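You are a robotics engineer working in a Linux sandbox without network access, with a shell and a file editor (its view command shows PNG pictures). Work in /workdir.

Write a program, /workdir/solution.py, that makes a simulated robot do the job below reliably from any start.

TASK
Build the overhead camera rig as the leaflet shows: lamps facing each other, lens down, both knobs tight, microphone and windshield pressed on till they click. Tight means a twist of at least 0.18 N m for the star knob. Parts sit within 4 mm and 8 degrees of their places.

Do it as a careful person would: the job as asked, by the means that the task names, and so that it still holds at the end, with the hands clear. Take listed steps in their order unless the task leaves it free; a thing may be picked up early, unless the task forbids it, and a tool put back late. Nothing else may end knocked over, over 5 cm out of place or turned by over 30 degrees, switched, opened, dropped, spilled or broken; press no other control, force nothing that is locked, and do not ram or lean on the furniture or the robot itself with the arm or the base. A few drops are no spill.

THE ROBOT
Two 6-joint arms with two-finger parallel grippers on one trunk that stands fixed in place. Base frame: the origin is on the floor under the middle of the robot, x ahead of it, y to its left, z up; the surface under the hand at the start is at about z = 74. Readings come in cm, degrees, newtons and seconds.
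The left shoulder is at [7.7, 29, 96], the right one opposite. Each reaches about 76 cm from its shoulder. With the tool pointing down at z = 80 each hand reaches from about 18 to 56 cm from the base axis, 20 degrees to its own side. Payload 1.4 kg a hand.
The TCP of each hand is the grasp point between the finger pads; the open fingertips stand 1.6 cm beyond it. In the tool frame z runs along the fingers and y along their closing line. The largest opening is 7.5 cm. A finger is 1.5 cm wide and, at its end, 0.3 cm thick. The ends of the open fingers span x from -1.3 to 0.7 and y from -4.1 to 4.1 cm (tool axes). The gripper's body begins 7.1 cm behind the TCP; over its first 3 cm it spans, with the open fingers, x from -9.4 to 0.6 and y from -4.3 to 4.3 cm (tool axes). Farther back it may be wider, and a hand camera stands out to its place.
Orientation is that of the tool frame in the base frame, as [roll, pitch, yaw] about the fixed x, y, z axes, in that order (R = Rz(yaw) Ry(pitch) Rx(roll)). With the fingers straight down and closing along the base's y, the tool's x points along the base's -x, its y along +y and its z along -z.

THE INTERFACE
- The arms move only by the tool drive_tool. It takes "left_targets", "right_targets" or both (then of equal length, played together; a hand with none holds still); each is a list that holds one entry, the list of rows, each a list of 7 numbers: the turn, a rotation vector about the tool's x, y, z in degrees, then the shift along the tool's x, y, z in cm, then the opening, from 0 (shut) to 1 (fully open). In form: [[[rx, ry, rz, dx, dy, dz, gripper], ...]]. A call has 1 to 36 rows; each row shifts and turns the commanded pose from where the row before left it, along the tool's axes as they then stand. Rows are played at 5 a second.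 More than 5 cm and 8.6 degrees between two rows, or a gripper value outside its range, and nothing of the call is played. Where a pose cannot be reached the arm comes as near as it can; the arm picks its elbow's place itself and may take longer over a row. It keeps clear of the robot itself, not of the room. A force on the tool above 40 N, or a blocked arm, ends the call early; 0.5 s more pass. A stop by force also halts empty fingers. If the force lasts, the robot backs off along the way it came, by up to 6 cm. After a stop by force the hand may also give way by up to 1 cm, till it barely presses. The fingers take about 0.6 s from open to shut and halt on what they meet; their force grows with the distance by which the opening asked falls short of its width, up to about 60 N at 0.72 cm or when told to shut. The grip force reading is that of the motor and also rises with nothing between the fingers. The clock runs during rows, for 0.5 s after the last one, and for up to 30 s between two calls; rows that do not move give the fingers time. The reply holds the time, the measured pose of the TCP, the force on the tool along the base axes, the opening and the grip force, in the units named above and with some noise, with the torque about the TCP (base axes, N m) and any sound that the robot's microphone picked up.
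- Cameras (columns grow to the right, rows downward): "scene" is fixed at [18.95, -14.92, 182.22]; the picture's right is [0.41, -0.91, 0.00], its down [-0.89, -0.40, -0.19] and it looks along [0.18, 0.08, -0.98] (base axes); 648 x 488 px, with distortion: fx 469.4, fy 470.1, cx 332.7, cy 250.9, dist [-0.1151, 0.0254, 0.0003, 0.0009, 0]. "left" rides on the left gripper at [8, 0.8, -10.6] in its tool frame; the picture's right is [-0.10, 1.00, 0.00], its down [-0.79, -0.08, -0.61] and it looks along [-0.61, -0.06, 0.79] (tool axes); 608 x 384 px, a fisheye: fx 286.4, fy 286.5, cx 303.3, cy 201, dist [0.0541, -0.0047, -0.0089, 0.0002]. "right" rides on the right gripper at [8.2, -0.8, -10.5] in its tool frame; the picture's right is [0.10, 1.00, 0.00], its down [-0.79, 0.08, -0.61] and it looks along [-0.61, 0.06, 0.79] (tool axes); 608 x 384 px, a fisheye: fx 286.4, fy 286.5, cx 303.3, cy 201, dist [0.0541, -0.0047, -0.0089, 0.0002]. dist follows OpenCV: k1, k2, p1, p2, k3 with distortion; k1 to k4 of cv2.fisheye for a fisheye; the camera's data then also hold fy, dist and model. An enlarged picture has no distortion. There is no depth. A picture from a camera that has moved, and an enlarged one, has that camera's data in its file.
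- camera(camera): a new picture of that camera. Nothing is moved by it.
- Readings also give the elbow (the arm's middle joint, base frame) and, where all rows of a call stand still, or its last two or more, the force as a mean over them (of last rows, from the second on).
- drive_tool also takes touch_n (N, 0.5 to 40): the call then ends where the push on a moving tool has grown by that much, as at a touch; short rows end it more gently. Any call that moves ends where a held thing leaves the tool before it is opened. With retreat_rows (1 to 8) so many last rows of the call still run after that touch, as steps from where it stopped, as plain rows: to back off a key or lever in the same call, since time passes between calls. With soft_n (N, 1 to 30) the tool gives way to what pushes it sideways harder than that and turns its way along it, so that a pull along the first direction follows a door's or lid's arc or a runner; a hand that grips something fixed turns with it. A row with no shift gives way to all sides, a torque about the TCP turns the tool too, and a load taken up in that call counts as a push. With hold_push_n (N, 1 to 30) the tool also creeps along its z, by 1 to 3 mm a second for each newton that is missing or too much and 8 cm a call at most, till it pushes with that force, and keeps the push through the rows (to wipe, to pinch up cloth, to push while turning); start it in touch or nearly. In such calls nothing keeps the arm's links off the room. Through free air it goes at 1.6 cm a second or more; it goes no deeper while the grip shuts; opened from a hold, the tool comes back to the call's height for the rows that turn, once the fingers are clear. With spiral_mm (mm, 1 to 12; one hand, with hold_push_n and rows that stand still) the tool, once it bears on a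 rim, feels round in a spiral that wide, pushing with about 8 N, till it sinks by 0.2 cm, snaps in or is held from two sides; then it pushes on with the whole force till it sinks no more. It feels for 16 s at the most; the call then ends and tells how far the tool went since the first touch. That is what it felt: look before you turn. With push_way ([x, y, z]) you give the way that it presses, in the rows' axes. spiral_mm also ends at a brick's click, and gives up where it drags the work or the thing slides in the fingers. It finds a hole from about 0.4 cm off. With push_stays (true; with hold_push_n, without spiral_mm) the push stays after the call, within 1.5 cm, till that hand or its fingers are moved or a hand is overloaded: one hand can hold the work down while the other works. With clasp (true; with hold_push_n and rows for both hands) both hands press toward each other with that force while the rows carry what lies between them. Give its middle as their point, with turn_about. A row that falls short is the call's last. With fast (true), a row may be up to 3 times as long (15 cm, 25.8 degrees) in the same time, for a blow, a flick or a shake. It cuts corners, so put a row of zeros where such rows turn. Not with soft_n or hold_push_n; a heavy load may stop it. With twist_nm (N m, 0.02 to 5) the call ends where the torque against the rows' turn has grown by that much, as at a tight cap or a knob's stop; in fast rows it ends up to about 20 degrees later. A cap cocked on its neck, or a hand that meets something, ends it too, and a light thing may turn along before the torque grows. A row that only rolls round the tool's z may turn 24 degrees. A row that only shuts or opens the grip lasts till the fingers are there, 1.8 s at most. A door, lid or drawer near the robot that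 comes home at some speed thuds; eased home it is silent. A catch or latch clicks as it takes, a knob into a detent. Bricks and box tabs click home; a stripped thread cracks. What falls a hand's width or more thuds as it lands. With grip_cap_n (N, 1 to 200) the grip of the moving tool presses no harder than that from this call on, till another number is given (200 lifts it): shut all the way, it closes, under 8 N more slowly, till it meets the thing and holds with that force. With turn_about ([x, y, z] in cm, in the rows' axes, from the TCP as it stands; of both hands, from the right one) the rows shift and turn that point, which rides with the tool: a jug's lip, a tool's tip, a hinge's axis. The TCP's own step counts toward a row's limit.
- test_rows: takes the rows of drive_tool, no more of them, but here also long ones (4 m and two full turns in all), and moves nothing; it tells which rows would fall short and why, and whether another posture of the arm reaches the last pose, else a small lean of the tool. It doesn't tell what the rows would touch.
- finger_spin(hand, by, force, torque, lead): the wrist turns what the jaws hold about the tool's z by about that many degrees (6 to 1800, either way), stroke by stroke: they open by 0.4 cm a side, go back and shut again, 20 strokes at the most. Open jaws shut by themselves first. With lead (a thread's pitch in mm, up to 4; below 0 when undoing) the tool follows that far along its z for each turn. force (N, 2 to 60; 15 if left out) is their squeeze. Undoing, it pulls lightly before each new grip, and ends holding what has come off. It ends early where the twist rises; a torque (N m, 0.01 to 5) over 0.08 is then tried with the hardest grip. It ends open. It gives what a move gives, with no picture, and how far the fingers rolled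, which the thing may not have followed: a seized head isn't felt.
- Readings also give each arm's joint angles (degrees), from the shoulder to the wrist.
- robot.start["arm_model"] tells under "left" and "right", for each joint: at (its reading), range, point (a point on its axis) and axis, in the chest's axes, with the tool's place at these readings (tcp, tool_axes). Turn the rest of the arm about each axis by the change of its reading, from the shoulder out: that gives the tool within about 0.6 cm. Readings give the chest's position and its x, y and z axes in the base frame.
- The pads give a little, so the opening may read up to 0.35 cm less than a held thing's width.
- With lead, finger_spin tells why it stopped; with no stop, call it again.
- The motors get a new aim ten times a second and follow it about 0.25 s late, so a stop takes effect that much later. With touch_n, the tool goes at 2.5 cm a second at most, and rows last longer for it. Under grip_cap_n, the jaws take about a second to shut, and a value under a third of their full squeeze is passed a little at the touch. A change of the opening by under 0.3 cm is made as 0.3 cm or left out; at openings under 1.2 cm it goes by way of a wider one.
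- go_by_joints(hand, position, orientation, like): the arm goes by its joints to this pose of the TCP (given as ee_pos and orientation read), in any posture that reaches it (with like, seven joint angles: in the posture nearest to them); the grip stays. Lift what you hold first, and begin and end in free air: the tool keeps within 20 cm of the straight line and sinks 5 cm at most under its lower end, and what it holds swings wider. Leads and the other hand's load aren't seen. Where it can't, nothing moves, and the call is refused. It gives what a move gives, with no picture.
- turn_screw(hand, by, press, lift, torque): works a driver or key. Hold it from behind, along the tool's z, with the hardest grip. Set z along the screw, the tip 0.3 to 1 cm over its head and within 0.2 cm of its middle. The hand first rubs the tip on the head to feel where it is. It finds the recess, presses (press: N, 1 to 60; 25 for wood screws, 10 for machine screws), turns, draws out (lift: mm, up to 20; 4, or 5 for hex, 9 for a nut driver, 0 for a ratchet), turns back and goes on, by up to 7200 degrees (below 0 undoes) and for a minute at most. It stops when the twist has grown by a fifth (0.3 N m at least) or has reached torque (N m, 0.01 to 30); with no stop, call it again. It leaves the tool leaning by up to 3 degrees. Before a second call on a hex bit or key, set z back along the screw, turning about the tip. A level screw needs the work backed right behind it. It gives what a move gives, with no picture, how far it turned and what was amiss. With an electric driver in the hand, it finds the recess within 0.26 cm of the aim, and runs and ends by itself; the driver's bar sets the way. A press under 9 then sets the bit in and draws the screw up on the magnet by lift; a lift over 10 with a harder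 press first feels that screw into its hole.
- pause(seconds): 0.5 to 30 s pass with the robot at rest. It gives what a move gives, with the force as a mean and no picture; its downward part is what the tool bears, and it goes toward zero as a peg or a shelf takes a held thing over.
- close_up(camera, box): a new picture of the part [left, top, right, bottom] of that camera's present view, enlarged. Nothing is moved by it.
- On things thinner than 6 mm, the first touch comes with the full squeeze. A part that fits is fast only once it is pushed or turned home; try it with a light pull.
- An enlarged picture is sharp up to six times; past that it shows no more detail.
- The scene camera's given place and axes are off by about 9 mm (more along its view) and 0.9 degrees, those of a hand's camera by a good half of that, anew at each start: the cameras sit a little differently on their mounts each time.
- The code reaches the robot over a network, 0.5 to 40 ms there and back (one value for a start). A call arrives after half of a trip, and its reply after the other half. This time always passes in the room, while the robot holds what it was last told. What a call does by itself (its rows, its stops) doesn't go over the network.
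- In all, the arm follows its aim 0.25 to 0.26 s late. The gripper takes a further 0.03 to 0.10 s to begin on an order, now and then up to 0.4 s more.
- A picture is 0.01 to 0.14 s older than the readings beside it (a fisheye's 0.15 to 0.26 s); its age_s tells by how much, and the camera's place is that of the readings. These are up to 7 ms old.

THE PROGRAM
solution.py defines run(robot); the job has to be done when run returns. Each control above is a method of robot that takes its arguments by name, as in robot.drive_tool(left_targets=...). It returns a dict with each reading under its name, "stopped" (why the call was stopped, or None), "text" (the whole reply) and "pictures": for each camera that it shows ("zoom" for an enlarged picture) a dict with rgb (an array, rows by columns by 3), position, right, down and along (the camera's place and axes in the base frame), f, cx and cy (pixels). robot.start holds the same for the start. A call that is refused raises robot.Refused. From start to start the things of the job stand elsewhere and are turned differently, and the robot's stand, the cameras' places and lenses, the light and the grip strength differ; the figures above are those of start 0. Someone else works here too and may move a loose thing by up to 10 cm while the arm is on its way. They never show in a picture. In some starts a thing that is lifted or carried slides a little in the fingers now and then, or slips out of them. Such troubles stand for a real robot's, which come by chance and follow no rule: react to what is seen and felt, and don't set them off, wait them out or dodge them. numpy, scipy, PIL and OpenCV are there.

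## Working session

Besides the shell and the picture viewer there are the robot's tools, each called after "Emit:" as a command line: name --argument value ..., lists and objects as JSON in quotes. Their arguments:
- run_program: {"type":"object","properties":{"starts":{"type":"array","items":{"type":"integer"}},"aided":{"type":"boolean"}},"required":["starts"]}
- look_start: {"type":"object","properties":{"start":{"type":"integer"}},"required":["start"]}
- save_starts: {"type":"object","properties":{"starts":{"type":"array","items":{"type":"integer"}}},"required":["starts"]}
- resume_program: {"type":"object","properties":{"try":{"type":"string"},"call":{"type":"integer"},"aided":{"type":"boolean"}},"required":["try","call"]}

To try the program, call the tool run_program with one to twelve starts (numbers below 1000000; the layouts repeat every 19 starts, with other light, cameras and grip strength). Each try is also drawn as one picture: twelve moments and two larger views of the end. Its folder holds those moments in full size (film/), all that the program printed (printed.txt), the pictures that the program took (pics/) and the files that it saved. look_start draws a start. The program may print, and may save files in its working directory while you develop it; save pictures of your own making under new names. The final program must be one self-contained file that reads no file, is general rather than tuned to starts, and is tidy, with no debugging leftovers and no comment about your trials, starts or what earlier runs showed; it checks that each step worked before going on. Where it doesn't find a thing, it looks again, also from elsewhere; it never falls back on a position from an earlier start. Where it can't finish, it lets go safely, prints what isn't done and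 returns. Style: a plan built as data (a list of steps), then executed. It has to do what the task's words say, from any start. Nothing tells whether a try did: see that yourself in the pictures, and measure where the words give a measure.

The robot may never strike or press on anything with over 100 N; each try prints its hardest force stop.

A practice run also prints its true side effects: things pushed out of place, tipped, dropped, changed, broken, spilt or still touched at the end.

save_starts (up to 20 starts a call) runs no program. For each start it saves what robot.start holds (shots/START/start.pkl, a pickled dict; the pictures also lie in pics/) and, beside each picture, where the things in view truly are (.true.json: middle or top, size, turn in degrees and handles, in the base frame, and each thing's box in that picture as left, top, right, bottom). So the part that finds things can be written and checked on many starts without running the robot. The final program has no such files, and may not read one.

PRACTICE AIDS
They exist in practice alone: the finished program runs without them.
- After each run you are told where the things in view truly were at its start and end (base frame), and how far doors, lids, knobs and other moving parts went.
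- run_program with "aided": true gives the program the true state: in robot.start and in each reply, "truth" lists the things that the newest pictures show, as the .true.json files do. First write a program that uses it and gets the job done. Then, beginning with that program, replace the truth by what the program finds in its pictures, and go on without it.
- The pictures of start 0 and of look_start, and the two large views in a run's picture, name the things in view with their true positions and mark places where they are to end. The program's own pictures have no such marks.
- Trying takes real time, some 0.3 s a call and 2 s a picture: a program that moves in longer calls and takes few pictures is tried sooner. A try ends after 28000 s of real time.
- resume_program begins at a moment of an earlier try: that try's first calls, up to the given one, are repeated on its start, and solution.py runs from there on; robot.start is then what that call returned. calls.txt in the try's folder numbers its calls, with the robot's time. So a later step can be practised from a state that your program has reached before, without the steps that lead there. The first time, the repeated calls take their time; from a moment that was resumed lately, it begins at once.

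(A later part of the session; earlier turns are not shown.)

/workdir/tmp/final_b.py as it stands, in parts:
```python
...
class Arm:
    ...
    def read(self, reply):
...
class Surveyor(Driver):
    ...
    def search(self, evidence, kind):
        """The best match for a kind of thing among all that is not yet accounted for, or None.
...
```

Emit:
run_program --starts '[3000,3001,3002,3003,3004,3005,3006,3007,3008,3009]'

```text
start 3000: the program ran to its end; ended at 1469 s after 1109 calls; force stops 0; side effects: none; picture: runs/054_start3000/film.png
truly, at the start (base frame, cm): square post middle [55.5, 22.8, 83.0], turned -117.0 degrees; video lamp middle [38.1, 19.9, 78.0], turned -24.0 degrees; orange filter middle [55.5, -33.3, 77.5], turned -86.0 degrees; square post middle [52.5, 17.0, 83.0], turned -117.0 degrees; video lamp middle [77.3, -28.6, 78.0], turned -99.0 degrees; blue filter middle [55.0, -26.8, 77.5], turned -86.0 degrees; cross bar middle [35.5, -15.9, 74.5], turned 79.0 degrees; camera cradle middle [37.0, -39.3, 75.2], turned 32.0 degrees; little camera middle [60.2, 33.2, 75.9], turned -16.0 degrees; star knob middle [38.2, 11.8, 75.0], turned 101.0 degrees; star knob middle [66.0, -5.7, 75.0], turned -80.0 degrees; microphone middle [46.0, -31.8, 75.1], turned -40.0 degrees; windshield middle [66.2, -21.1, 75.5], turned -49.0 degrees; rig base middle [51.5, -6.0, 76.7], turned -90.0 degrees; post block middle [54.0, 19.9, 75.4], turned -117.0 degrees; filter block middle [55.4, -30.0, 75.1], turned -86.0 degrees
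truly, at the end (base frame, cm): square post middle [53.3, 7.0, 84.0], turned -91.0 degrees; video lamp middle [45.9, 6.0, 79.6], turned -1.0 degrees; orange filter middle [45.9, 5.2, 82.6], turned 0.0 degrees; square post middle [53.3, -19.0, 84.0], turned 179.0 degrees; video lamp middle [45.9, -18.0, 79.6], turned -180.0 degrees; blue filter middle [45.9, -17.2, 82.6], turned -180.0 degrees; cross bar middle [53.3, -6.1, 91.1], turned -90.0 degrees; camera cradle middle [53.3, -6.1, 91.8], turned -90.0 degrees; little camera middle [53.4, -6.2, 92.9], turned -90.0 degrees; star knob middle [53.3, 7.0, 92.6], turned 24.0 degrees; star knob middle [53.3, -19.0, 92.6], turned -48.0 degrees; microphone middle [58.1, -13.0, 78.6], turned -112.0 degrees; windshield middle [58.1, -13.0, 81.3], turned -142.0 degrees; filter block middle [55.2, -30.0, 75.1], turned -81.0 degrees; post block middle [53.6, 19.8, 75.4], turned -116.0 degrees; white candle middle [58.0, 50.8, 78.7], turned -90.0 degrees
The rig is built.

start 3001: the program ran to its end; ended at 1733 s after 1241 calls; force stops 0; side effects: none; picture: runs/054_start3001/film.png
truly, at the start (base frame, cm): square post middle [54.6, 17.7, 83.0], turned -70.0 degrees; video lamp middle [36.4, 17.4, 78.0], turned -2.0 degrees; orange filter middle [54.4, -38.8, 77.5], turned -101.0 degrees; square post middle [56.8, 11.5, 83.0], turned -70.0 degrees; video lamp middle [71.3, -18.3, 78.0], turned -33.0 degrees; blue filter middle [55.7, -32.3, 77.5], turned -101.0 degrees; cross bar middle [42.3, -4.6, 74.5], turned -93.0 degrees; camera cradle middle [51.7, -47.7, 75.2], turned -84.0 degrees; little camera middle [53.0, 34.2, 75.9], turned -77.0 degrees; star knob middle [47.7, 24.9,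 75.0], turned 85.0 degrees; star knob middle [47.3, 19.4, 75.0], turned -96.0 degrees; microphone middle [43.2, -34.6, 75.1], turned -78.0 degrees; windshield middle [70.4, -28.8, 75.5], turned -34.0 degrees; cork candle holder middle [45.0, 61.5, 75.4], turned -90.0 degrees; filter block middle [55.2, -35.6, 75.1], turned -101.0 degrees; cork candle holder middle [53.0, 61.5, 75.4], turned -90.0 degrees
truly, at the end (base frame, cm): square post middle [58.3, 2.0, 84.0], turned -91.0 degrees; video lamp middle [50.9, 1.0, 79.6], turned 0.0 degrees; orange filter middle [50.9, 0.2, 82.6], turned -180.0 degrees; square post middle [58.3, -24.0, 84.0], turned -91.0 degrees; video lamp middle [50.9, -23.0, 79.6], turned -179.0 degrees; blue filter middle [50.9, -22.2, 82.7], turned -178.0 degrees; cross bar middle [58.3, -11.1, 91.1], turned -90.0 degrees; camera cradle middle [58.3, -11.0, 91.8], turned -89.0 degrees; little camera middle [58.4, -11.0, 92.9], turned 91.0 degrees; star knob middle [58.3, 2.0, 92.6], turned 31.0 degrees; star knob middle [58.3, -24.0, 92.6], turned -113.0 degrees; microphone middle [63.1, -18.0, 78.6], turned -116.0 degrees; windshield middle [63.1, -18.0, 81.3], turned -155.0 degrees; filter block middle [54.4, -35.4, 75.1], turned -99.0 degrees; post block middle [55.2, 14.5, 75.4], turned -72.0 degrees; white candle middle [63.0, 45.8, 78.7], turned -90.0 degrees
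cross bar: the cross bar is no longer where it was
The rig is built.

start 3002: the program ran to its end; ended at 1289 s after 945 calls; force stops 0; side effects: none; picture: runs/054_start3002/film.png
truly, at the start (base frame, cm): square post middle [57.0, 11.4, 83.0], turned -84.0 degrees; video lamp middle [32.7, 11.2, 78.0], turned 32.0 degrees; orange filter middle [48.1, -40.7, 77.5], turned -82.0 degrees; square post middle [57.7, 4.8, 83.0], turned -84.0 degrees; video lamp middle [56.9, -16.0, 78.0], turned 56.0 degrees; blue filter middle [47.2, -34.1, 77.5], turned -82.0 degrees; cross bar middle [23.4, -6.0, 74.5], turned -83.0 degrees; camera cradle middle [25.1, -43.1, 75.2], turned 150.0 degrees; little camera middle [23.2, 28.0, 75.9], turned -18.0 degrees; star knob middle [41.3, 12.7, 75.0], turned 179.0 degrees; star knob middle [56.0, -3.4, 75.0], turned 31.0 degrees; microphone middle [55.0, -40.5, 75.1], turned -25.0 degrees; windshield middle [25.3, -28.1, 75.5], turned -116.0 degrees; rig base middle [41.5, -11.0, 76.7], turned -90.0 degrees; post block middle [57.4, 8.1, 75.4], turned -84.0 degrees; filter block middle [47.8, -37.4, 75.1], turned -82.0 degrees
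truly, at the end (base frame, cm): square post middle [43.3, 2.0, 84.0], turned -91.0 degrees; video lamp middle [35.9, 1.0, 79.6], turned 0.0 degrees; orange filter middle [35.9, 0.2, 82.7], turned 0.0 degrees; square post middle [43.3, -24.0, 84.0], turned -2.0 degrees; video lamp middle [35.9, -23.0, 79.6], turned 179.0 degrees; blue filter middle [35.9, -22.2, 82.6], turned -1.0 degrees; cross bar middle [43.3, -11.0, 91.1], turned -90.0 degrees; camera cradle middle [43.4, -11.0, 91.8], turned 90.0 degrees; little camera middle [43.4, -11.1, 92.9], turned 90.0 degrees; star knob middle [43.3, 2.0, 92.6], turned -156.0 degrees; star knob middle [43.3, -24.0, 92.6], turned -75.0 degrees; microphone middle [48.1, -18.0, 78.6], turned -114.0 degrees; windshield middle [48.1, -18.0, 81.3], turned -71.0 degrees; white candle middle [48.0, 45.8, 78.7], turned -90.0 degrees; filter block middle [47.9, -37.4, 75.1], turned -80.0 degrees; red candle middle [48.0, 49.4, 78.7], turned -90.0 degrees
The rig is built.

start 3003: the program ran to its end; ended at 1345 s after 959 calls; force stops 0; side effects: none; picture: runs/054_start3003/film.png
truly, at the start (base frame, cm): square post middle [46.8, 28.6, 83.0], turned -80.0 degrees; video lamp middle [30.0, 10.1, 78.0], turned 59.0 degrees; orange filter middle [52.2, -36.5, 77.5], turned -99.0 degrees; square post middle [48.0, 22.1, 83.0], turned -80.0 degrees; video lamp middle [35.8, -33.8, 78.0], turned 171.0 degrees; blue filter middle [53.3, -30.0, 77.5], turned -99.0 degrees; cross bar middle [28.8, -11.7, 74.5], turned 107.0 degrees; camera cradle middle [62.0, -26.1, 75.2], turned -170.0 degrees; little camera middle [60.5, 16.8, 75.9], turned 9.0 degrees; star knob middle [32.8, 25.3, 75.0],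 turned 110.0 degrees; star knob middle [35.7, 31.7, 75.0], turned -144.0 degrees; microphone middle [28.7, -34.7, 75.1], turned 74.0 degrees; windshield middle [42.6, -36.6, 75.5], turned -9.0 degrees; rig base middle [46.5, -6.0, 76.7], turned -90.0 degrees; post block middle [47.4, 25.3, 75.4], turned -80.0 degrees; filter block middle [52.9, -33.2, 75.1], turned -99.0 degrees
truly, at the end (base frame, cm): square post middle [48.3, 7.0, 84.0], turned -91.0 degrees; video lamp middle [40.9, 6.0, 79.6], turned -1.0 degrees; orange filter middle [40.9, 5.2, 82.6], turned -180.0 degrees; square post middle [48.3, -19.0, 84.0], turned -1.0 degrees; video lamp middle [40.9, -18.0, 79.6], turned -179.0 degrees; blue filter middle [40.9, -17.2, 82.6], turned 2.0 degrees; cross bar middle [48.2, -6.1, 91.1], turned -90.0 degrees; camera cradle middle [48.1, -6.1, 91.8], turned -90.0 degrees; little camera middle [48.1, -6.2, 92.9], turned -89.0 degrees; star knob middle [48.3, -19.0, 92.6], turned 63.0 degrees; star knob middle [48.3, 7.0, 92.6], turned -135.0 degrees; microphone middle [53.1, -13.0, 78.6], turned -112.0 degrees; windshield middle [53.1, -13.0, 81.3], turned -137.0 degrees; post block middle [47.0, 25.0, 75.4], turned -80.0 degrees; filter block middle [53.1, -33.3, 75.1], turned -99.0 degrees; white candle middle [53.0, 50.8, 78.7], turned -90.0 degrees
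The rig is built.

start 3004: the program ran to its end; ended at 1512 s after 1048 calls; force stops 0; side effects: none; picture: runs/054_start3004/film.png
truly, at the start (base frame, cm): square post middle [65.5, 6.1, 83.0], turned -103.0 degrees; video lamp middle [35.7, 9.7, 78.0], turned 73.0 degrees; orange filter middle [58.4, -50.2, 77.5], turned -59.0 degrees; square post middle [64.0, -0.3, 83.0], turned -103.0 degrees; video lamp middle [46.0, -61.4, 78.0], turned 79.0 degrees; blue filter middle [54.9, -44.6, 77.5], turned -59.0 degrees; cross bar middle [32.8, -22.0, 74.5], turned 87.0 degrees; camera cradle middle [35.1, -59.1, 75.2], turned 109.0 degrees; little camera middle [36.7, 21.1, 75.9], turned -10.0 degrees; star knob middle [62.5, 13.9, 75.0], turned 118.0 degrees; star knob middle [41.3, 0.7, 75.0], turned 154.0 degrees; microphone middle [37.5, -44.2, 75.1], turned -113.0 degrees; windshield middle [45.8, -53.0, 75.5], turned 123.0 degrees; rig base middle [46.5, -21.0, 76.7], turned -90.0 degrees; filter block middle [56.8, -47.3, 75.1], turned -59.0 degrees; post block middle [64.8, 2.9, 75.4], turned -103.0 degrees
truly, at the end (base frame, cm): square post middle [48.3, -8.0, 84.0], turned 179.0 degrees; video lamp middle [40.9, -9.0, 79.6], turned 0.0 degrees; orange filter middle [40.9, -9.8, 82.6], turned 1.0 degrees; square post middle [48.3, -34.0, 84.0], turned 179.0 degrees; video lamp middle [40.9, -33.0, 79.6], turned -180.0 degrees; blue filter middle [40.9, -32.2, 82.6], turned 0.0 degrees; cross bar middle [48.3, -21.0, 91.1], turned -90.0 degrees; camera cradle middle [48.2, -21.1, 91.8], turned 90.0 degrees; little camera middle [48.3, -21.1, 92.9], turned -90.0 degrees; star knob middle [48.3, -8.0, 92.6],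 turned 68.0 degrees; star knob middle [48.3, -34.0, 92.6], turned 103.0 degrees; microphone middle [53.1, -28.0, 78.6], turned -134.0 degrees; windshield middle [53.1, -28.0, 81.3], turned 111.0 degrees; white candle middle [53.0, 35.8, 78.7], turned -90.0 degrees; red candle middle [53.0, 39.4, 78.7], turned -90.0 degrees; cork candle holder middle [35.0, 51.5, 75.4], turned -90.0 degrees
The rig is built.

start 3005: the program ran to its end; ended at 1702 s after 1235 calls; force stops 0; side effects: none; picture: runs/054_start3005/film.png
truly, at the start (base frame, cm): square post middle [60.2, 26.3, 83.0], turned -111.0 degrees; video lamp middle [40.0, 25.1, 78.0], turned -140.0 degrees; orange filter middle [56.5, -29.3, 77.5], turned -72.0 degrees; square post middle [57.9, 20.2, 83.0], turned -111.0 degrees; video lamp middle [35.8, -33.3, 78.0], turned 31.0 degrees; blue filter middle [54.5, -23.0, 77.5], turned -72.0 degrees; cross bar middle [30.7, -3.3, 74.5], turned -88.0 degrees; camera cradle middle [38.9, -25.7, 75.2], turned -169.0 degrees; little camera middle [54.9, 36.0, 75.9], turned 44.0 degrees; star knob middle [30.2, 28.4, 75.0], turned -80.0 degrees; star knob middle [47.1, 26.9, 75.0], turned -112.0 degrees; microphone middle [59.5, -10.8, 75.1], turned 148.0 degrees; windshield middle [56.6, -39.6, 75.5], turned -92.0 degrees; rig base middle [46.5, -1.0, 76.7], turned -90.0 degrees; filter block middle [55.7, -26.1, 75.1], turned -72.0 degrees; post block middle [59.1, 23.3, 75.4], turned -111.0 degrees
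truly, at the end (base frame, cm): square post middle [48.3, 12.0, 84.0], turned -91.0 degrees; video lamp middle [40.9, 11.0, 79.6], turned -1.0 degrees; orange filter middle [40.9, 10.2, 82.6], turned 0.0 degrees; square post middle [48.3, -14.0, 84.0], turned 179.0 degrees; video lamp middle [40.9, -13.0, 79.6], turned -179.0 degrees; blue filter middle [40.9, -12.2, 82.6], turned 2.0 degrees; cross bar middle [48.2, -1.0, 91.1], turned -90.0 degrees; camera cradle middle [48.3, -1.0, 91.8], turned 90.0 degrees; little camera middle [48.3, -1.0, 92.9], turned 89.0 degrees; star knob middle [48.3, 12.0, 92.6], turned -131.0 degrees; star knob middle [48.3, -14.0, 92.6], turned 88.0 degrees; microphone middle [53.1, -8.0, 78.6], turned 138.0 degrees; windshield middle [53.1, -8.0, 81.3], turned -135.0 degrees; filter block middle [55.6, -26.1, 75.1], turned -71.0 degrees; white candle middle [53.0, 55.8, 78.7], turned -90.0 degrees; post block middle [58.8, 23.3, 75.4], turned -111.0 degrees
cross bar: the cross bar is no longer where it was
right knob: the hand has met something
right knob: the star knob cannot be put there as it is held
The rig is built.

start 3006: the program ran to its end; ended at 1300 s after 938 calls; force stops 0; side effects: none; picture: runs/054_start3006/film.png
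truly, at the start (base frame, cm): square post middle [41.7, 22.3, 83.0], turned -94.0 degrees; video lamp middle [56.6, 3.5, 78.0], turned 111.0 degrees; orange filter middle [38.7, -35.3, 77.5], turned -86.0 degrees; square post middle [41.2, 15.7, 83.0], turned -94.0 degrees; video lamp middle [23.4, -33.5, 78.0], turned 137.0 degrees; blue filter middle [38.3, -28.7, 77.5], turned -86.0 degrees; cross bar middle [27.2, 10.4, 74.5], turned 88.0 degrees; camera cradle middle [56.4, -35.0, 75.2], turned -20.0 degrees; little camera middle [53.1, 20.7, 75.9], turned -87.0 degrees; star knob middle [24.7, 35.8, 75.0], turned -148.0 degrees; star knob middle [54.8, 11.1, 75.0], turned 33.0 degrees; microphone middle [43.0, -46.2, 75.1], turned -18.0 degrees; windshield middle [38.7, -52.9, 75.5], turned 2.0 degrees; filter block middle [38.6, -32.0, 75.1], turned -86.0 degrees; post block middle [41.4, 19.0, 75.4], turned -94.0 degrees; rig base middle [41.5, -6.0, 76.7], turned -90.0 degrees
truly, at the end (base frame, cm): square post middle [43.3, 7.0, 84.0], turned -91.0 degrees; video lamp middle [35.9, 6.0, 79.6], turned 0.0 degrees; orange filter middle [35.9, 5.2, 82.6], turned 0.0 degrees; square post middle [43.3, -19.0, 84.0], turned -92.0 degrees; video lamp middle [35.9, -18.0, 79.6], turned 180.0 degrees; blue filter middle [35.9, -17.2, 82.6], turned 0.0 degrees; cross bar middle [43.3, -6.1, 91.1], turned 90.0 degrees; camera cradle middle [43.2, -6.1, 91.8], turned 90.0 degrees; little camera middle [43.2, -6.1, 92.9], turned -90.0 degrees; star knob middle [43.3, 7.0, 92.6], turned 171.0 degrees; star knob middle [43.3, -19.0, 92.6], turned -136.0 degrees; microphone middle [48.1, -13.0, 78.6], turned -52.0 degrees; windshield middle [48.1, -13.0, 81.3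], turned -110.0 degrees; filter block middle [39.0, -32.0, 75.1], turned -84.0 degrees; post block middle [41.3, 18.9, 75.4], turned -93.0 degrees; white candle middle [48.0, 50.8, 78.7], turned -90.0 degrees
orange filter: the orange filter is no longer where it was
The rig is built.

start 3007: the program ran to its end; ended at 1379 s after 994 calls; force stops 0; side effects: none; picture: runs/054_start3007/film.png
truly, at the start (base frame, cm): square post middle [45.6, 36.6, 83.0], turned -72.0 degrees; video lamp middle [35.3, 37.8, 78.0], turned 88.0 degrees; orange filter middle [49.1, -26.3, 77.5], turned -119.0 degrees; square post middle [47.6, 30.4, 83.0], turned -72.0 degrees; video lamp middle [47.6, -34.4, 78.0], turned -146.0 degrees; blue filter middle [52.3, -20.6, 77.5], turned -119.0 degrees; cross bar middle [25.9, -7.6, 74.5], turned -86.0 degrees; camera cradle middle [27.4, -34.0, 75.2], turned 123.0 degrees; little camera middle [32.3, 27.7, 75.9], turned -84.0 degrees; star knob middle [32.7, 51.6, 75.0], turned -44.0 degrees; star knob middle [54.8, -7.2, 75.0], turned 73.0 degrees; microphone middle [60.7, -1.6, 75.1], turned -88.0 degrees; windshield middle [54.3, -13.2, 75.5], turned -10.0 degrees; post block middle [46.6, 33.5, 75.4], turned -72.0 degrees; filter block middle [50.8, -23.5, 75.1], turned -119.0 degrees; rig base middle [41.5, 4.0, 76.7], turned -90.0 degrees
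truly, at the end (base frame, cm): square post middle [43.3, 17.0, 84.0], turned -91.0 degrees; video lamp middle [35.9, 16.0, 79.6], turned 0.0 degrees; orange filter middle [35.9, 15.2, 82.6], turned 179.0 degrees; square post middle [43.3, -8.9, 84.0], turned 178.0 degrees; video lamp middle [35.9, -8.0, 79.6], turned 180.0 degrees; blue filter middle [35.9, -7.2, 82.6], turned 180.0 degrees; cross bar middle [43.3, 4.0, 91.1], turned -90.0 degrees; camera cradle middle [43.3, 4.0, 91.8], turned 91.0 degrees; little camera middle [43.3, 4.0, 92.9], turned -89.0 degrees; star knob middle [43.3, 17.0, 92.6], turned -141.0 degrees; star knob middle [43.3, -8.9, 92.6], turned -22.0 degrees; microphone middle [48.1, -3.0, 78.6], turned -121.0 degrees; windshield middle [48.1, -3.0, 81.3], turned -122.0 degrees; post block middle [46.0, 33.5, 75.4], turned -73.0 degrees; filter block middle [50.4, -23.3, 75.1], turned -118.0 degrees; white candle middle [48.0, 60.8, 78.7], turned -90.0 degrees
camera: the camera is no longer where it was
The rig is built.

start 3008: the program ran to its end; ended at 1417 s after 978 calls; force stops 0; side effects: none; picture: runs/054_start3008/film.png
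truly, at the start (base frame, cm): square post middle [54.9, 15.1, 83.0], turned -106.0 degrees; video lamp middle [33.7, 6.9, 78.0], turned 51.0 degrees; orange filter middle [53.2, -44.1, 77.5], turned -98.0 degrees; square post middle [53.2, 8.8, 83.0], turned -106.0 degrees; video lamp middle [34.1, -37.3, 78.0], turned -128.0 degrees; blue filter middle [54.2, -37.6, 77.5], turned -98.0 degrees; cross bar middle [32.7, -16.8, 74.5], turned -86.0 degrees; camera cradle middle [34.3, -49.3, 75.2], turned 127.0 degrees; little camera middle [41.3, 28.1, 75.9], turned -75.0 degrees; star knob middle [31.0, 14.5, 75.0], turned 35.0 degrees; star knob middle [40.5, 5.5, 75.0], turned -168.0 degrees; microphone middle [52.5, -55.0, 75.1], turned 34.0 degrees; windshield middle [43.0, -36.6, 75.5], turned -96.0 degrees; rig base middle [46.5, -16.0, 76.7], turned -90.0 degrees; post block middle [54.1, 11.9, 75.4], turned -106.0 degrees; filter block middle [53.8, -40.9, 75.1], turned -98.0 degrees
truly, at the end (base frame, cm): square post middle [48.3, -3.0, 84.0], turned -92.0 degrees; video lamp middle [40.9, -4.0, 79.6], turned 0.0 degrees; orange filter middle [40.9, -4.8, 82.6], turned 0.0 degrees; square post middle [48.3, -29.0, 84.0], turned 179.0 degrees; video lamp middle [40.9, -28.0, 79.6], turned 180.0 degrees; blue filter middle [40.9, -27.2, 82.6], turned 179.0 degrees; cross bar middle [48.2, -15.9, 91.1], turned 90.0 degrees; camera cradle middle [48.2, -15.9, 91.8], turned 90.0 degrees; little camera middle [48.1, -15.9, 92.9], turned -90.0 degrees; star knob middle [48.3, -3.0, 92.6], turned -22.0 degrees; star knob middle [48.3, -29.0, 92.6], turned 176.0 degrees; microphone middle [53.1, -23.0, 78.6], turned 148.0 degrees; windshield middle [53.1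, -23.0, 81.3], turned -132.0 degrees; white candle middle [53.0, 40.8, 78.7], turned -90.0 degrees; red candle middle [53.0, 44.4, 78.7], turned -90.0 degrees; red candle middle [53.0, 48.0, 78.7], turned -90.0 degrees
microphone: the arm was stopped: stopped in row 6 (right hand): the held thing left the tool; the commanded pose is now the measured one
The rig is built.

start 3009: the program ran to its end; ended at 1302 s after 917 calls; force stops 0; side effects: none; picture: runs/054_start3009/film.png
truly, at the start (base frame, cm): square post middle [51.3, 17.9, 83.0], turned -99.0 degrees; video lamp middle [39.0, 20.7, 78.0], turned -152.0 degrees; orange filter middle [50.0, -38.9, 77.5], turned -90.0 degrees; square post middle [50.3, 11.4, 83.0], turned -99.0 degrees; video lamp middle [59.1, -14.4, 78.0], turned -99.0 degrees; blue filter middle [49.9, -32.3, 77.5], turned -90.0 degrees; cross bar middle [25.5, -9.8, 74.5], turned -100.0 degrees; camera cradle middle [25.1, -34.8, 75.2], turned 122.0 degrees; little camera middle [27.7, 29.0, 75.9], turned -168.0 degrees; star knob middle [50.2, 26.4, 75.0], turned -58.0 degrees; star knob middle [59.8, 3.6, 75.0], turned -135.0 degrees; microphone middle [33.9, -34.0, 75.1], turned -167.0 degrees; windshield middle [35.7, -43.3, 75.5], turned 105.0 degrees; rig base middle [41.5, -11.0, 76.7], turned -90.0 degrees; post block middle [50.8, 14.6, 75.4], turned -99.0 degrees; filter block middle [50.1, -35.6, 75.1], turned -90.0 degrees
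truly, at the end (base frame, cm): square post middle [43.3, 2.0, 84.0], turned -91.0 degrees; video lamp middle [35.9, 1.0, 79.6], turned 0.0 degrees; orange filter middle [35.9, 0.2, 82.6], turned 0.0 degrees; square post middle [43.3, -24.0, 84.0], turned -91.0 degrees; video lamp middle [35.9, -23.0, 79.6], turned -180.0 degrees; blue filter middle [35.9, -22.2, 82.6], turned 179.0 degrees; cross bar middle [43.3, -11.0, 91.1], turned 90.0 degrees; camera cradle middle [43.3, -11.0, 91.8], turned 91.0 degrees; little camera middle [43.4, -11.0, 92.9], turned 91.0 degrees; star knob middle [43.3, 2.0, 92.6], turned -34.0 degrees; star knob middle [43.3, -24.0, 92.6], turned 161.0 degrees; microphone middle [48.1, -18.0, 78.6], turned 121.0 degrees; windshield middle [48.1, -18.0, 81.3], turned 121.0 degrees; white candle middle [48.0, 45.8, 78.7], turned -90.0 degrees; red candle middle [48.0, 49.4, 78.7], turned -90.0 degrees; filter block middle [49.8, -35.6, 75.1], turned -89.0 degrees
The rig is built.
```

```bash
cd /workdir && awk '/== right knob/{f=1} f&&/MISHAP/{exit} f' runs/053_start2017/log.txt | grep -v "lash\|trials\|checkpoint\|twin\|measure\|locate\|lookout" | sed -E 's/ +/ /g' | cut -c1-130 | head -40; echo; awk '/== right knob/{f=1} f&&/swing/{exit} f' runs/050_start402/log.txt | grep  "leg\|pull\|blocked\|best pose\|MISH" | sed -E 's/ +/ /g' | cut -c1-130 | head -12; sed -n '/^class Scene/,/^def backed/p' solution.py | sed -n '/def rate/,$p'; sed -n '/^def seat_poses/,/^def free_spots/p;/^def plan_carry/,/^def plan_path/p' solution.py
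```

```text
[531 571s] == right knob
[535 579s] leg left 9.16 width 3.3 lean 45.01 45.0 hold [-0.28 0. 1.91] via None
[540 586s] settle [-3.5 1.37 -1.92] 0.59 [-0.5 0.9 0.2]
[541 587s] settle [-0.16 0.35 1.53] 0.26 [ 0.8 -0.2 -0.3]
[542 588s] shut 2.69 for 3.3
[543 590s] best pose 3.8
[551 600s] settle [ 0.01 -1.79 -3.04] 1.07 [-0.7 0.7 0.2]
[552 601s] settle [ 3.6 -1.5 2.76] 0.28 [-1. 0.2 0.8]
[553 602s] settle [ 3.42 -3.63 3.98] 0.73 [-0.5 0. -0.5]
[554 604s] settle [ 0.71 -2.42 5.7 ] 0.32 [ 0.6 -0.9 -0.4]
[558 604s] line up 0.9 [-0.13 0.23 1.18 0.28 0.12 -0.11] [-0.12 0.07 -0.07 0.14 -0.24 -0.48]
[559 605s] settle [ 4.01 -2.65 -1.61] 0.42 [-0.4 -0.8 0.2]
[560 606s] settle [ 3.29 -3.27 5.76] 0.27 [-0.4 0.1 0.5]
[561 608s] settle [ 3.49 -3.9 -1.19] 0.42 [-0.7 0.2 -0.6]
[562 608s] >> left hand out of reach, approached as far as the arm can: row 1 (row 1: the arm is stretched; short by 0.4 cm and 1.
[562 608s] settle [ 3.49 -3.9 -1.19] 0.42 [-1.3 1.3 -0.1]
[563 610s] blocked [ 17.47 -15.83 0.78] [ 2.3 -2.8 1.2]
[567 610s] line up 0.6 [-2.04 1.19 1.35 -0.58 -0.07 0.58] [ 0.16 0.12 0.06 0.41 -0.39 -0.72]
[568 612s] settle [ 4.17 -3.5 1.32] 0.89 [-2.6 1.9 -0.8]
[569 613s] settle [ 4.43 -3.59 4.81] 0.35 [ 2.2 -1.3 0.6]
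[570 614s] settle [ 4.16 -4.43 -0.36] 0.11 [ 0.2 -0.3 0.7]
[571 615s] >> left hand out of reach, approached as far as the arm can: row 1 (row 1: the arm is stretched; short by 0.3 cm and 1.
[571 615s] settle [ 4.16 -4.43 -0.36] 0.11 [ 0.1 0.5 -0.4]
[572 616s] blocked [ 21.03 -20.88 9.16] [ 1.6 -2.3 0.3]
[576 616s] line up 0.6 [-2.49 1.64 0.51 0.55 0.24 -0.33] [ 0.12 -0.05 -0.01 -0.38 -0.34 0.52]
[577 618s] settle [ 4.57 -4.15 2.55] 0.46 [-3.6 4.6 -3. ]
[578 619s] settle [ 3.16 -3.37 -1. ] 0.27 [-0.1 -0.3 0.5]
[579 620s] settle [ 3.57 -3.97 2.32] 0.16 [0.9 0.5 0.9]
[580 622s] settle [ 3.16 -3.98 2.21] 0.15 [ 0.4 -0.1 0.5]
[581 623s] blocked [ 14.99 -14.99 10.98] [ 2.6 -3.7 0.7]
[582 624s] at [-0.87 0.46 -0.02 0.54 1.21 -0.31] [-4.4 5.4 -0.3]
[584 628s] relax [ 46.93 51.88 44.6 39.08 85.06 -12.26] [ 0.2 2.3 -1.1 1.96 -0.69 -0.18] [-0.16 -0.56 0.74 -0.14 0.16 -0.27] [ 0.1
[589 629s] pull 1.94 [ -0.68 1.01 1.92 0.31 2.25 -45.28] [-2.5 3.6 -0.4]
[590 634s] settle [ 3.4 -3.78 1.37] 0.27 [-0.6 1.2 1. ]
[591 636s] settle [ 2.53 -3.51 0.88] 0.4 [-0.7 0.9 0.2]
[592 637s] blocked [ 4.95 -8.43 1.46] [ 5.3 -7.7 4. ]
[593 638s] at [-0.3 0.17 1.01 -0.32 0.09 0.09] [-2. 1.2 3.2]
[595 642s] relax [ 47.26 51.35 44.85 37.49 85.48 -11.58] [ 0.07 2.15 0.15 1.98 -0.41 -0.06] [-0. -0.85 1.35 -0.96 0.17 -0.05] [ 0.
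[596 643s] relax [ 47.25 50.5 46.2 36.53 85.65 -11.63] [ 0.03 0.79 -1.39 0.93 -0.08 0.02] [ 0. -0.24 0.36 -0.14 0.1 0. ] [ 0.01 0.
[601 644s] pull 1.66 [ -0.61 0.56 1.89 -0.67 -0.77 -44.07] [-1.5 1.8 -0.4]

[556 595s] leg left 10.43 width 3.3 lean 7.47 25.0 hold [0.17 0. 2.12] via [28. 8. 74.]
[560 600s] MISHAP the star knob has shifted
[563 602s] leg left 6.46 width 3.3 lean 47.55 45.0 hold [-0.28 0. 1.91] via None
[571 613s] best pose 3.33
[606 639s] pull 0.58 [ 0.22 -0.04 1.66 -0.39 -0.31 -43.24] [-2.6 3.6 -2.5]
    def rate(self, arm, T, gap, ways, ignore):
        """The cost of working at each tool pose in T; infinite where it can't be done.

        `ways` lead from T to further poses that have to be free as well, and it costs more to work under something.
        The other arm will make room."""
        lean = angle_between(T[:, :3, 2], -UP)
        slant = np.abs(90 - angle_between(T[:, :3, 1], UP))
        cost = np.where((lean < 100) & (slant < 16), lean / 60 + slant / 6, np.inf)
        gap = np.minimum(np.broadcast_to(gap, cost.shape), FULL_GAP)
        room, clear = np.full(len(T), 90.0), np.full(len(T), 3.0)
        stations = [T] + [way(T) for way in ways]

        def room_at(poses):
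            live, distance = np.flatnonzero(np.isfinite(cost)), np.zeros(len(T))
            for some in np.array_split(live, len(live) // 1500 + 1) if len(live) else ():
                distance[some] = self.clearance(arm, arm.solve(poses[some]), gap[some], ignore, other_arm=False)
            return distance

        for poses in stations:
            live = np.isfinite(cost)
            room[live] = np.minimum(room[live], arm.slack(arm.solve(poses[live])))
            cost[room < 2] = np.inf
        for poses in stations:
            clear = np.minimum(clear, room_at(poses))
            cost[clear < .08] = np.inf
        for height in 6, 9:
            cost += 2.5 * (room_at(raised(height)(T)) < 0)
        live = np.isfinite(cost)
        cost[live] += 1.5 / reach_left(arm.solve(T[live]))
        for failed in self.shunned:
            cost += 6 * (length(delta(failed, T) / [15, 15, 15, 25, 25, 25]) < 1)
        return cost + 8 / np.maximum(room, 1) + .3 / np.maximum(clear, .01)


def backed(distance):
def seat_poses(kind, seat):
    return seat @ (rz(np.arange(0, 360, 15)) if kind is KNOB else kind.symmetries)


def seat_ways(kind, seat):
    """Where else the hand has to get with a part at its seat: above it, and round with a knob."""
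    return [raised(kind.depth + HOVER)] + [swung(seat, -a) for a in (30, 60) if kind is KNOB]


def rate_seats(scene, arm, thing, seat):
    return rate_holds(scene, arm, thing, seat_poses(thing.kind, seat), seat_ways(thing.kind, seat), RELEASE)


def free_spots(scene, thing, count=9):
def plan_carry(scene, thing, seat, by_then=nullcontext, direct=True):
    """The first leg of the best way to bring a thing to its seat. `by_then` gives the scene for the last leg.

    A thing that can't be righted from where it lies is laid elsewhere, or turned part of the way and left to tip."""
    def leg(cost, arm, i, stopover=None):
        return Leg(cost, arm, G[i], width[i], width[i] + spare, picks[arm].tool[i], stopover)

    def by_way_of(poses):
        there, how = cheapest_at(scene, thing, poses, {arm: picks[arm].cost + hold_cost for arm in picks}, RELEASE)
        return [leg(cost + STOPOVER_COST, *way, T) for cost, way, T in zip(there, how, poses) if way]

    def and_on(firsts, costs):
        with by_then():
            onward = cheapest_at(scene, thing, [first.stopover for first in firsts], costs, SPARE)[0]
        return [replace(first, cost=first.cost + cost) for first, cost in zip(firsts, onward)]

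    G, width, hold_cost = thing.kind.holds
    with by_then():
        seats = {arm: rate_seats(scene, arm, thing, seat).cost + hold_cost for arm in scene.arms}
    legs = [Leg(np.inf)]
    for askew, spare in enumerate(SPARE * np.array([1, 1, .5, 1, 1, .5, 1, 1, 2, 2.5, 2, 2.5])):
        picks = {arm: rate_picks(scene, arm, thing, askew, spare) for arm in scene.arms}
        for arm in scene.arms if direct else ():
            total = picks[arm].cost + seats[arm]
            legs.append(leg(total.min(), arm, total.argmin()))
        least = min(p.cost.min() for p in picks.values()) + min(c.min() for c in seats.values())
        if least + STOPOVER_COST + 2 < min(each.cost for each in legs):
            usual = stopovers(scene, thing)
            firsts = by_way_of(usual)
            legs += and_on(firsts, seats)
            if usual and not firsts and thing.world[2, 2] < .5:
                righting = {arm: rate_holds(scene, arm, thing, usual, [raised(LIFT)], RELEASE).cost + hold_cost + 6
                            for arm in scene.arms}
                legs += and_on(by_way_of(stopovers(scene, thing, [thing.fallen()])), righting)
                tilts = [a for a in (30, 55, 100, 110) if a < angle_between(thing.world[:3, 2], UP) - 30]
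                rests = [turn(axis, way * a) for axis in (0, 1) for way in (1, -1) for a in tilts]
                tilted = by_way_of(stopovers(scene, thing, rests))
                legs += [replace(first, cost=first.cost + 24 - 16 * first.stopover[2, 2]) for first in tilted]
        best = min(legs, key=lambda each: each.cost)
        if best.cost < least + 12 + 5 * askew:
            break
    return best


def plan_path(scene, arm, goal):
```

```bash
cd /workdir && python - <<'E'
import re,glob,numpy as np,collections
np.set_printoptions(precision=1,suppress=True,linewidth=200)
Q=[];seen=collections.OrderedDict()
for f in sorted(glob.glob('runs/0[2345]*/log.txt')):
    L=open(f).read().split('\n')
    for i,l in enumerate(L):
        m=re.search(r'lash (\w+) \[(.*?)\]',l)
        if m: Q.append((f[5:-8],int(l.split()[0][1:]),m[1],np.array(m[2].split(),float)))
        if 'out of reach, appr' in l:
            n=int(l.split()[0][1:]); k=(f[5:-8],n//40)
            if k in seen: continue
            q=None
            for j in sorted(range(max(0,i-14),min(len(L),i+14)),key=lambda j:abs(j-i)):
                m=re.search(r'(?:lash \w+|relax) \[(.*?)\]',L[j])
                if m: q=np.array(m[1].split(),float);break
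            seen[k]=(n,re.sub(r'.*?>> (\w+).*?\(',r'\1 (',l)[:90],q)
for k,v in list(seen.items())[-28:]: print(k[0],*v)
print(len(seen))
q=np.array([x[3] for x in Q]); print(len(q),np.histogram(q[:,2],np.arange(20,62,3)))
best={}
for x in Q:
    if x[3][2]<50 and (x[0] not in best or x[3][2]<best[x[0]][3][2]): best[x[0]]=x
for x in sorted(best.values(),key=lambda x:x[3][2])[:22]: print(*x)
E
grep -m1 "out of reach, app" runs/053_start2017/log.txt
```

```text
030_start123 347 right (row 1: the arm can't take that pose from this posture; short by 0.5 cm and 1.0 degr [ 50.1  67.3  13.8  80.7 101.5  52.7]
030_start123 364 right (row 1: the arm can't take that pose from this posture; short by 0.6 cm and 1.0 degr [ 50.4  68.2  13.8  79.7 101.8  52.9]
030_start123 507 right (row 1: the arm can't take that pose from this posture; short by 0.7 cm and 1.0 degr [ 49.8  64.9  30.7  67.5 100.8  50.1]
030_start124 110 left (row 2: the arm would meet the other arm; short by 3.4 cm and 1.0 degrees) [ 36.6  64.   69.2  53.9 145.4 -80.6]
030_start124 120 left (row 1: the arm would meet the other arm; short by 2.5 cm and 2.0 degrees) [ 41.1  64.3  61.6  67.3 144.9 -72.8]
031_start146 536 right (row 1: joint 4 at its end (1 is at the shoulder); short by 0.4 cm and 1.0 degrees) [ 23.5  41.9  57.6  85.8 127.1 100.9]
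031_start146 567 right (row 1: joint 4 at its end (1 is at the shoulder); short by 0.5 cm and 0.0 degrees) [ 23.7  43.4  54.5  87.8 126.8 101.3]
031_start167 1159 left (row 2: joint 4 at its end (1 is at the shoulder); short by 1.3 cm and 0.0 degrees) [20.1 44.3 53.1 86.  86.5 48.5]
036_start180 326 right (row 13: the arm can't take that pose from this posture; short by 1.1 cm and 1.0 deg [ 50.1  63.3  16.5  81.4 101.8  50.2]
038_start193 628 left (row 1: the arm is stretched; short by 0.5 cm and 1.0 degrees) [ 53.8  63.3  17.8  57.  119.8  26.9]
042_start1016 1220 left (row 2: joint 4 at its end (1 is at the shoulder); short by 0.8 cm and 0.0 degrees) [ 20.7  45.3  48.9  85.   69.9 -90.6]
044_start301 660 left (row 10: joint 6 at its end (1 is at the shoulder); short by 0.3 cm and 2.0 degrees) [  5.2  23.2 130.9  28.3 134.7  97. ]
044_start301 735 left (row 1: joint 6 at its end (1 is at the shoulder); short by 1.3 cm and 0.0 degrees) None
053_start2017 562 left (row 1: the arm is stretched; short by 0.4 cm and 1.0 degrees) [ 53.5  50.7  43.8  45.2 118.2  28.2]
14
5503 (array([  7,   4,  11,  13,  25,  37,  63,  77,  94, 102, 137, 175, 189]), array([20, 23, 26, 29, 32, 35, 38, 41, 44, 47, 50, 53, 56, 59]))
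030_start123 346 right [ 50.1  67.3  13.8  80.7 101.5  52.7]
038_start180 396 left [ 39.6  67.8  13.8  64.   56.8 -39.4]
050_start408 423 left [ 39.6  67.7  13.8  64.   56.4 -39.3]
050_start417 345 right [ 34.7  72.3  15.3  80.   77.1 -54.6]
038_start199 394 left [ 39.5  66.5  16.1  62.9  56.7 -40.7]
036_start180 331 right [ 50.1  63.3  16.5  81.4 101.8  50.2]
038_start193 618 left [ 53.8  64.2  16.8  57.6 119.4  26.1]
053_start2017 558 left [ 53.2  64.5  17.9  57.1 118.   26.4]
042_start306 708 left [ 36.8  65.   18.6  68.2  51.6 -48.5]
036_start182 523 right [ 21.7  60.6  19.   82.8  56.1 -64. ]
042_start1016 535 left [ 39.6  63.8  19.3  59.3  55.2 -40. ]
030_start128 865 left [ 53.6  57.8  20.8  75.6 120.1  47.7]
044_start321 1289 left [ 44.5  58.1  21.4  61.2 121.   38.6]
053_start2023 418 left [ 39.3  64.2  22.1  60.1  56.  -40.4]
030_start117 569 left [ 54.1  59.   23.6  53.8 119.4  25.1]
050_start402 578 left [ 54.9  57.2  28.3  51.4 120.4  25.2]
031_start153 1020 left [ 33.3  55.7  28.8  69.6  55.3 -49.9]
030_start133 583 left [ 43.8  55.   29.5  67.8  64.8 -43.5]
030_start150 1016 left [ 44.4  54.5  30.6  55.7 121.   38. ]
036_start188 1186 left [ 44.2  54.1  30.6  56.  120.7  38.8]
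050_start400 993 left [ 32.2  53.8  30.7  68.9  52.9 -50.4]
036_start183 1091 left [ 49.8  56.2  30.8  58.7 123.5  38.9]
[562 608s]    >> left hand out of reach, approached as far as the arm can: row 1 (row 1: the arm is stretched; short by 0.4 cm and 1.0 degrees)
```

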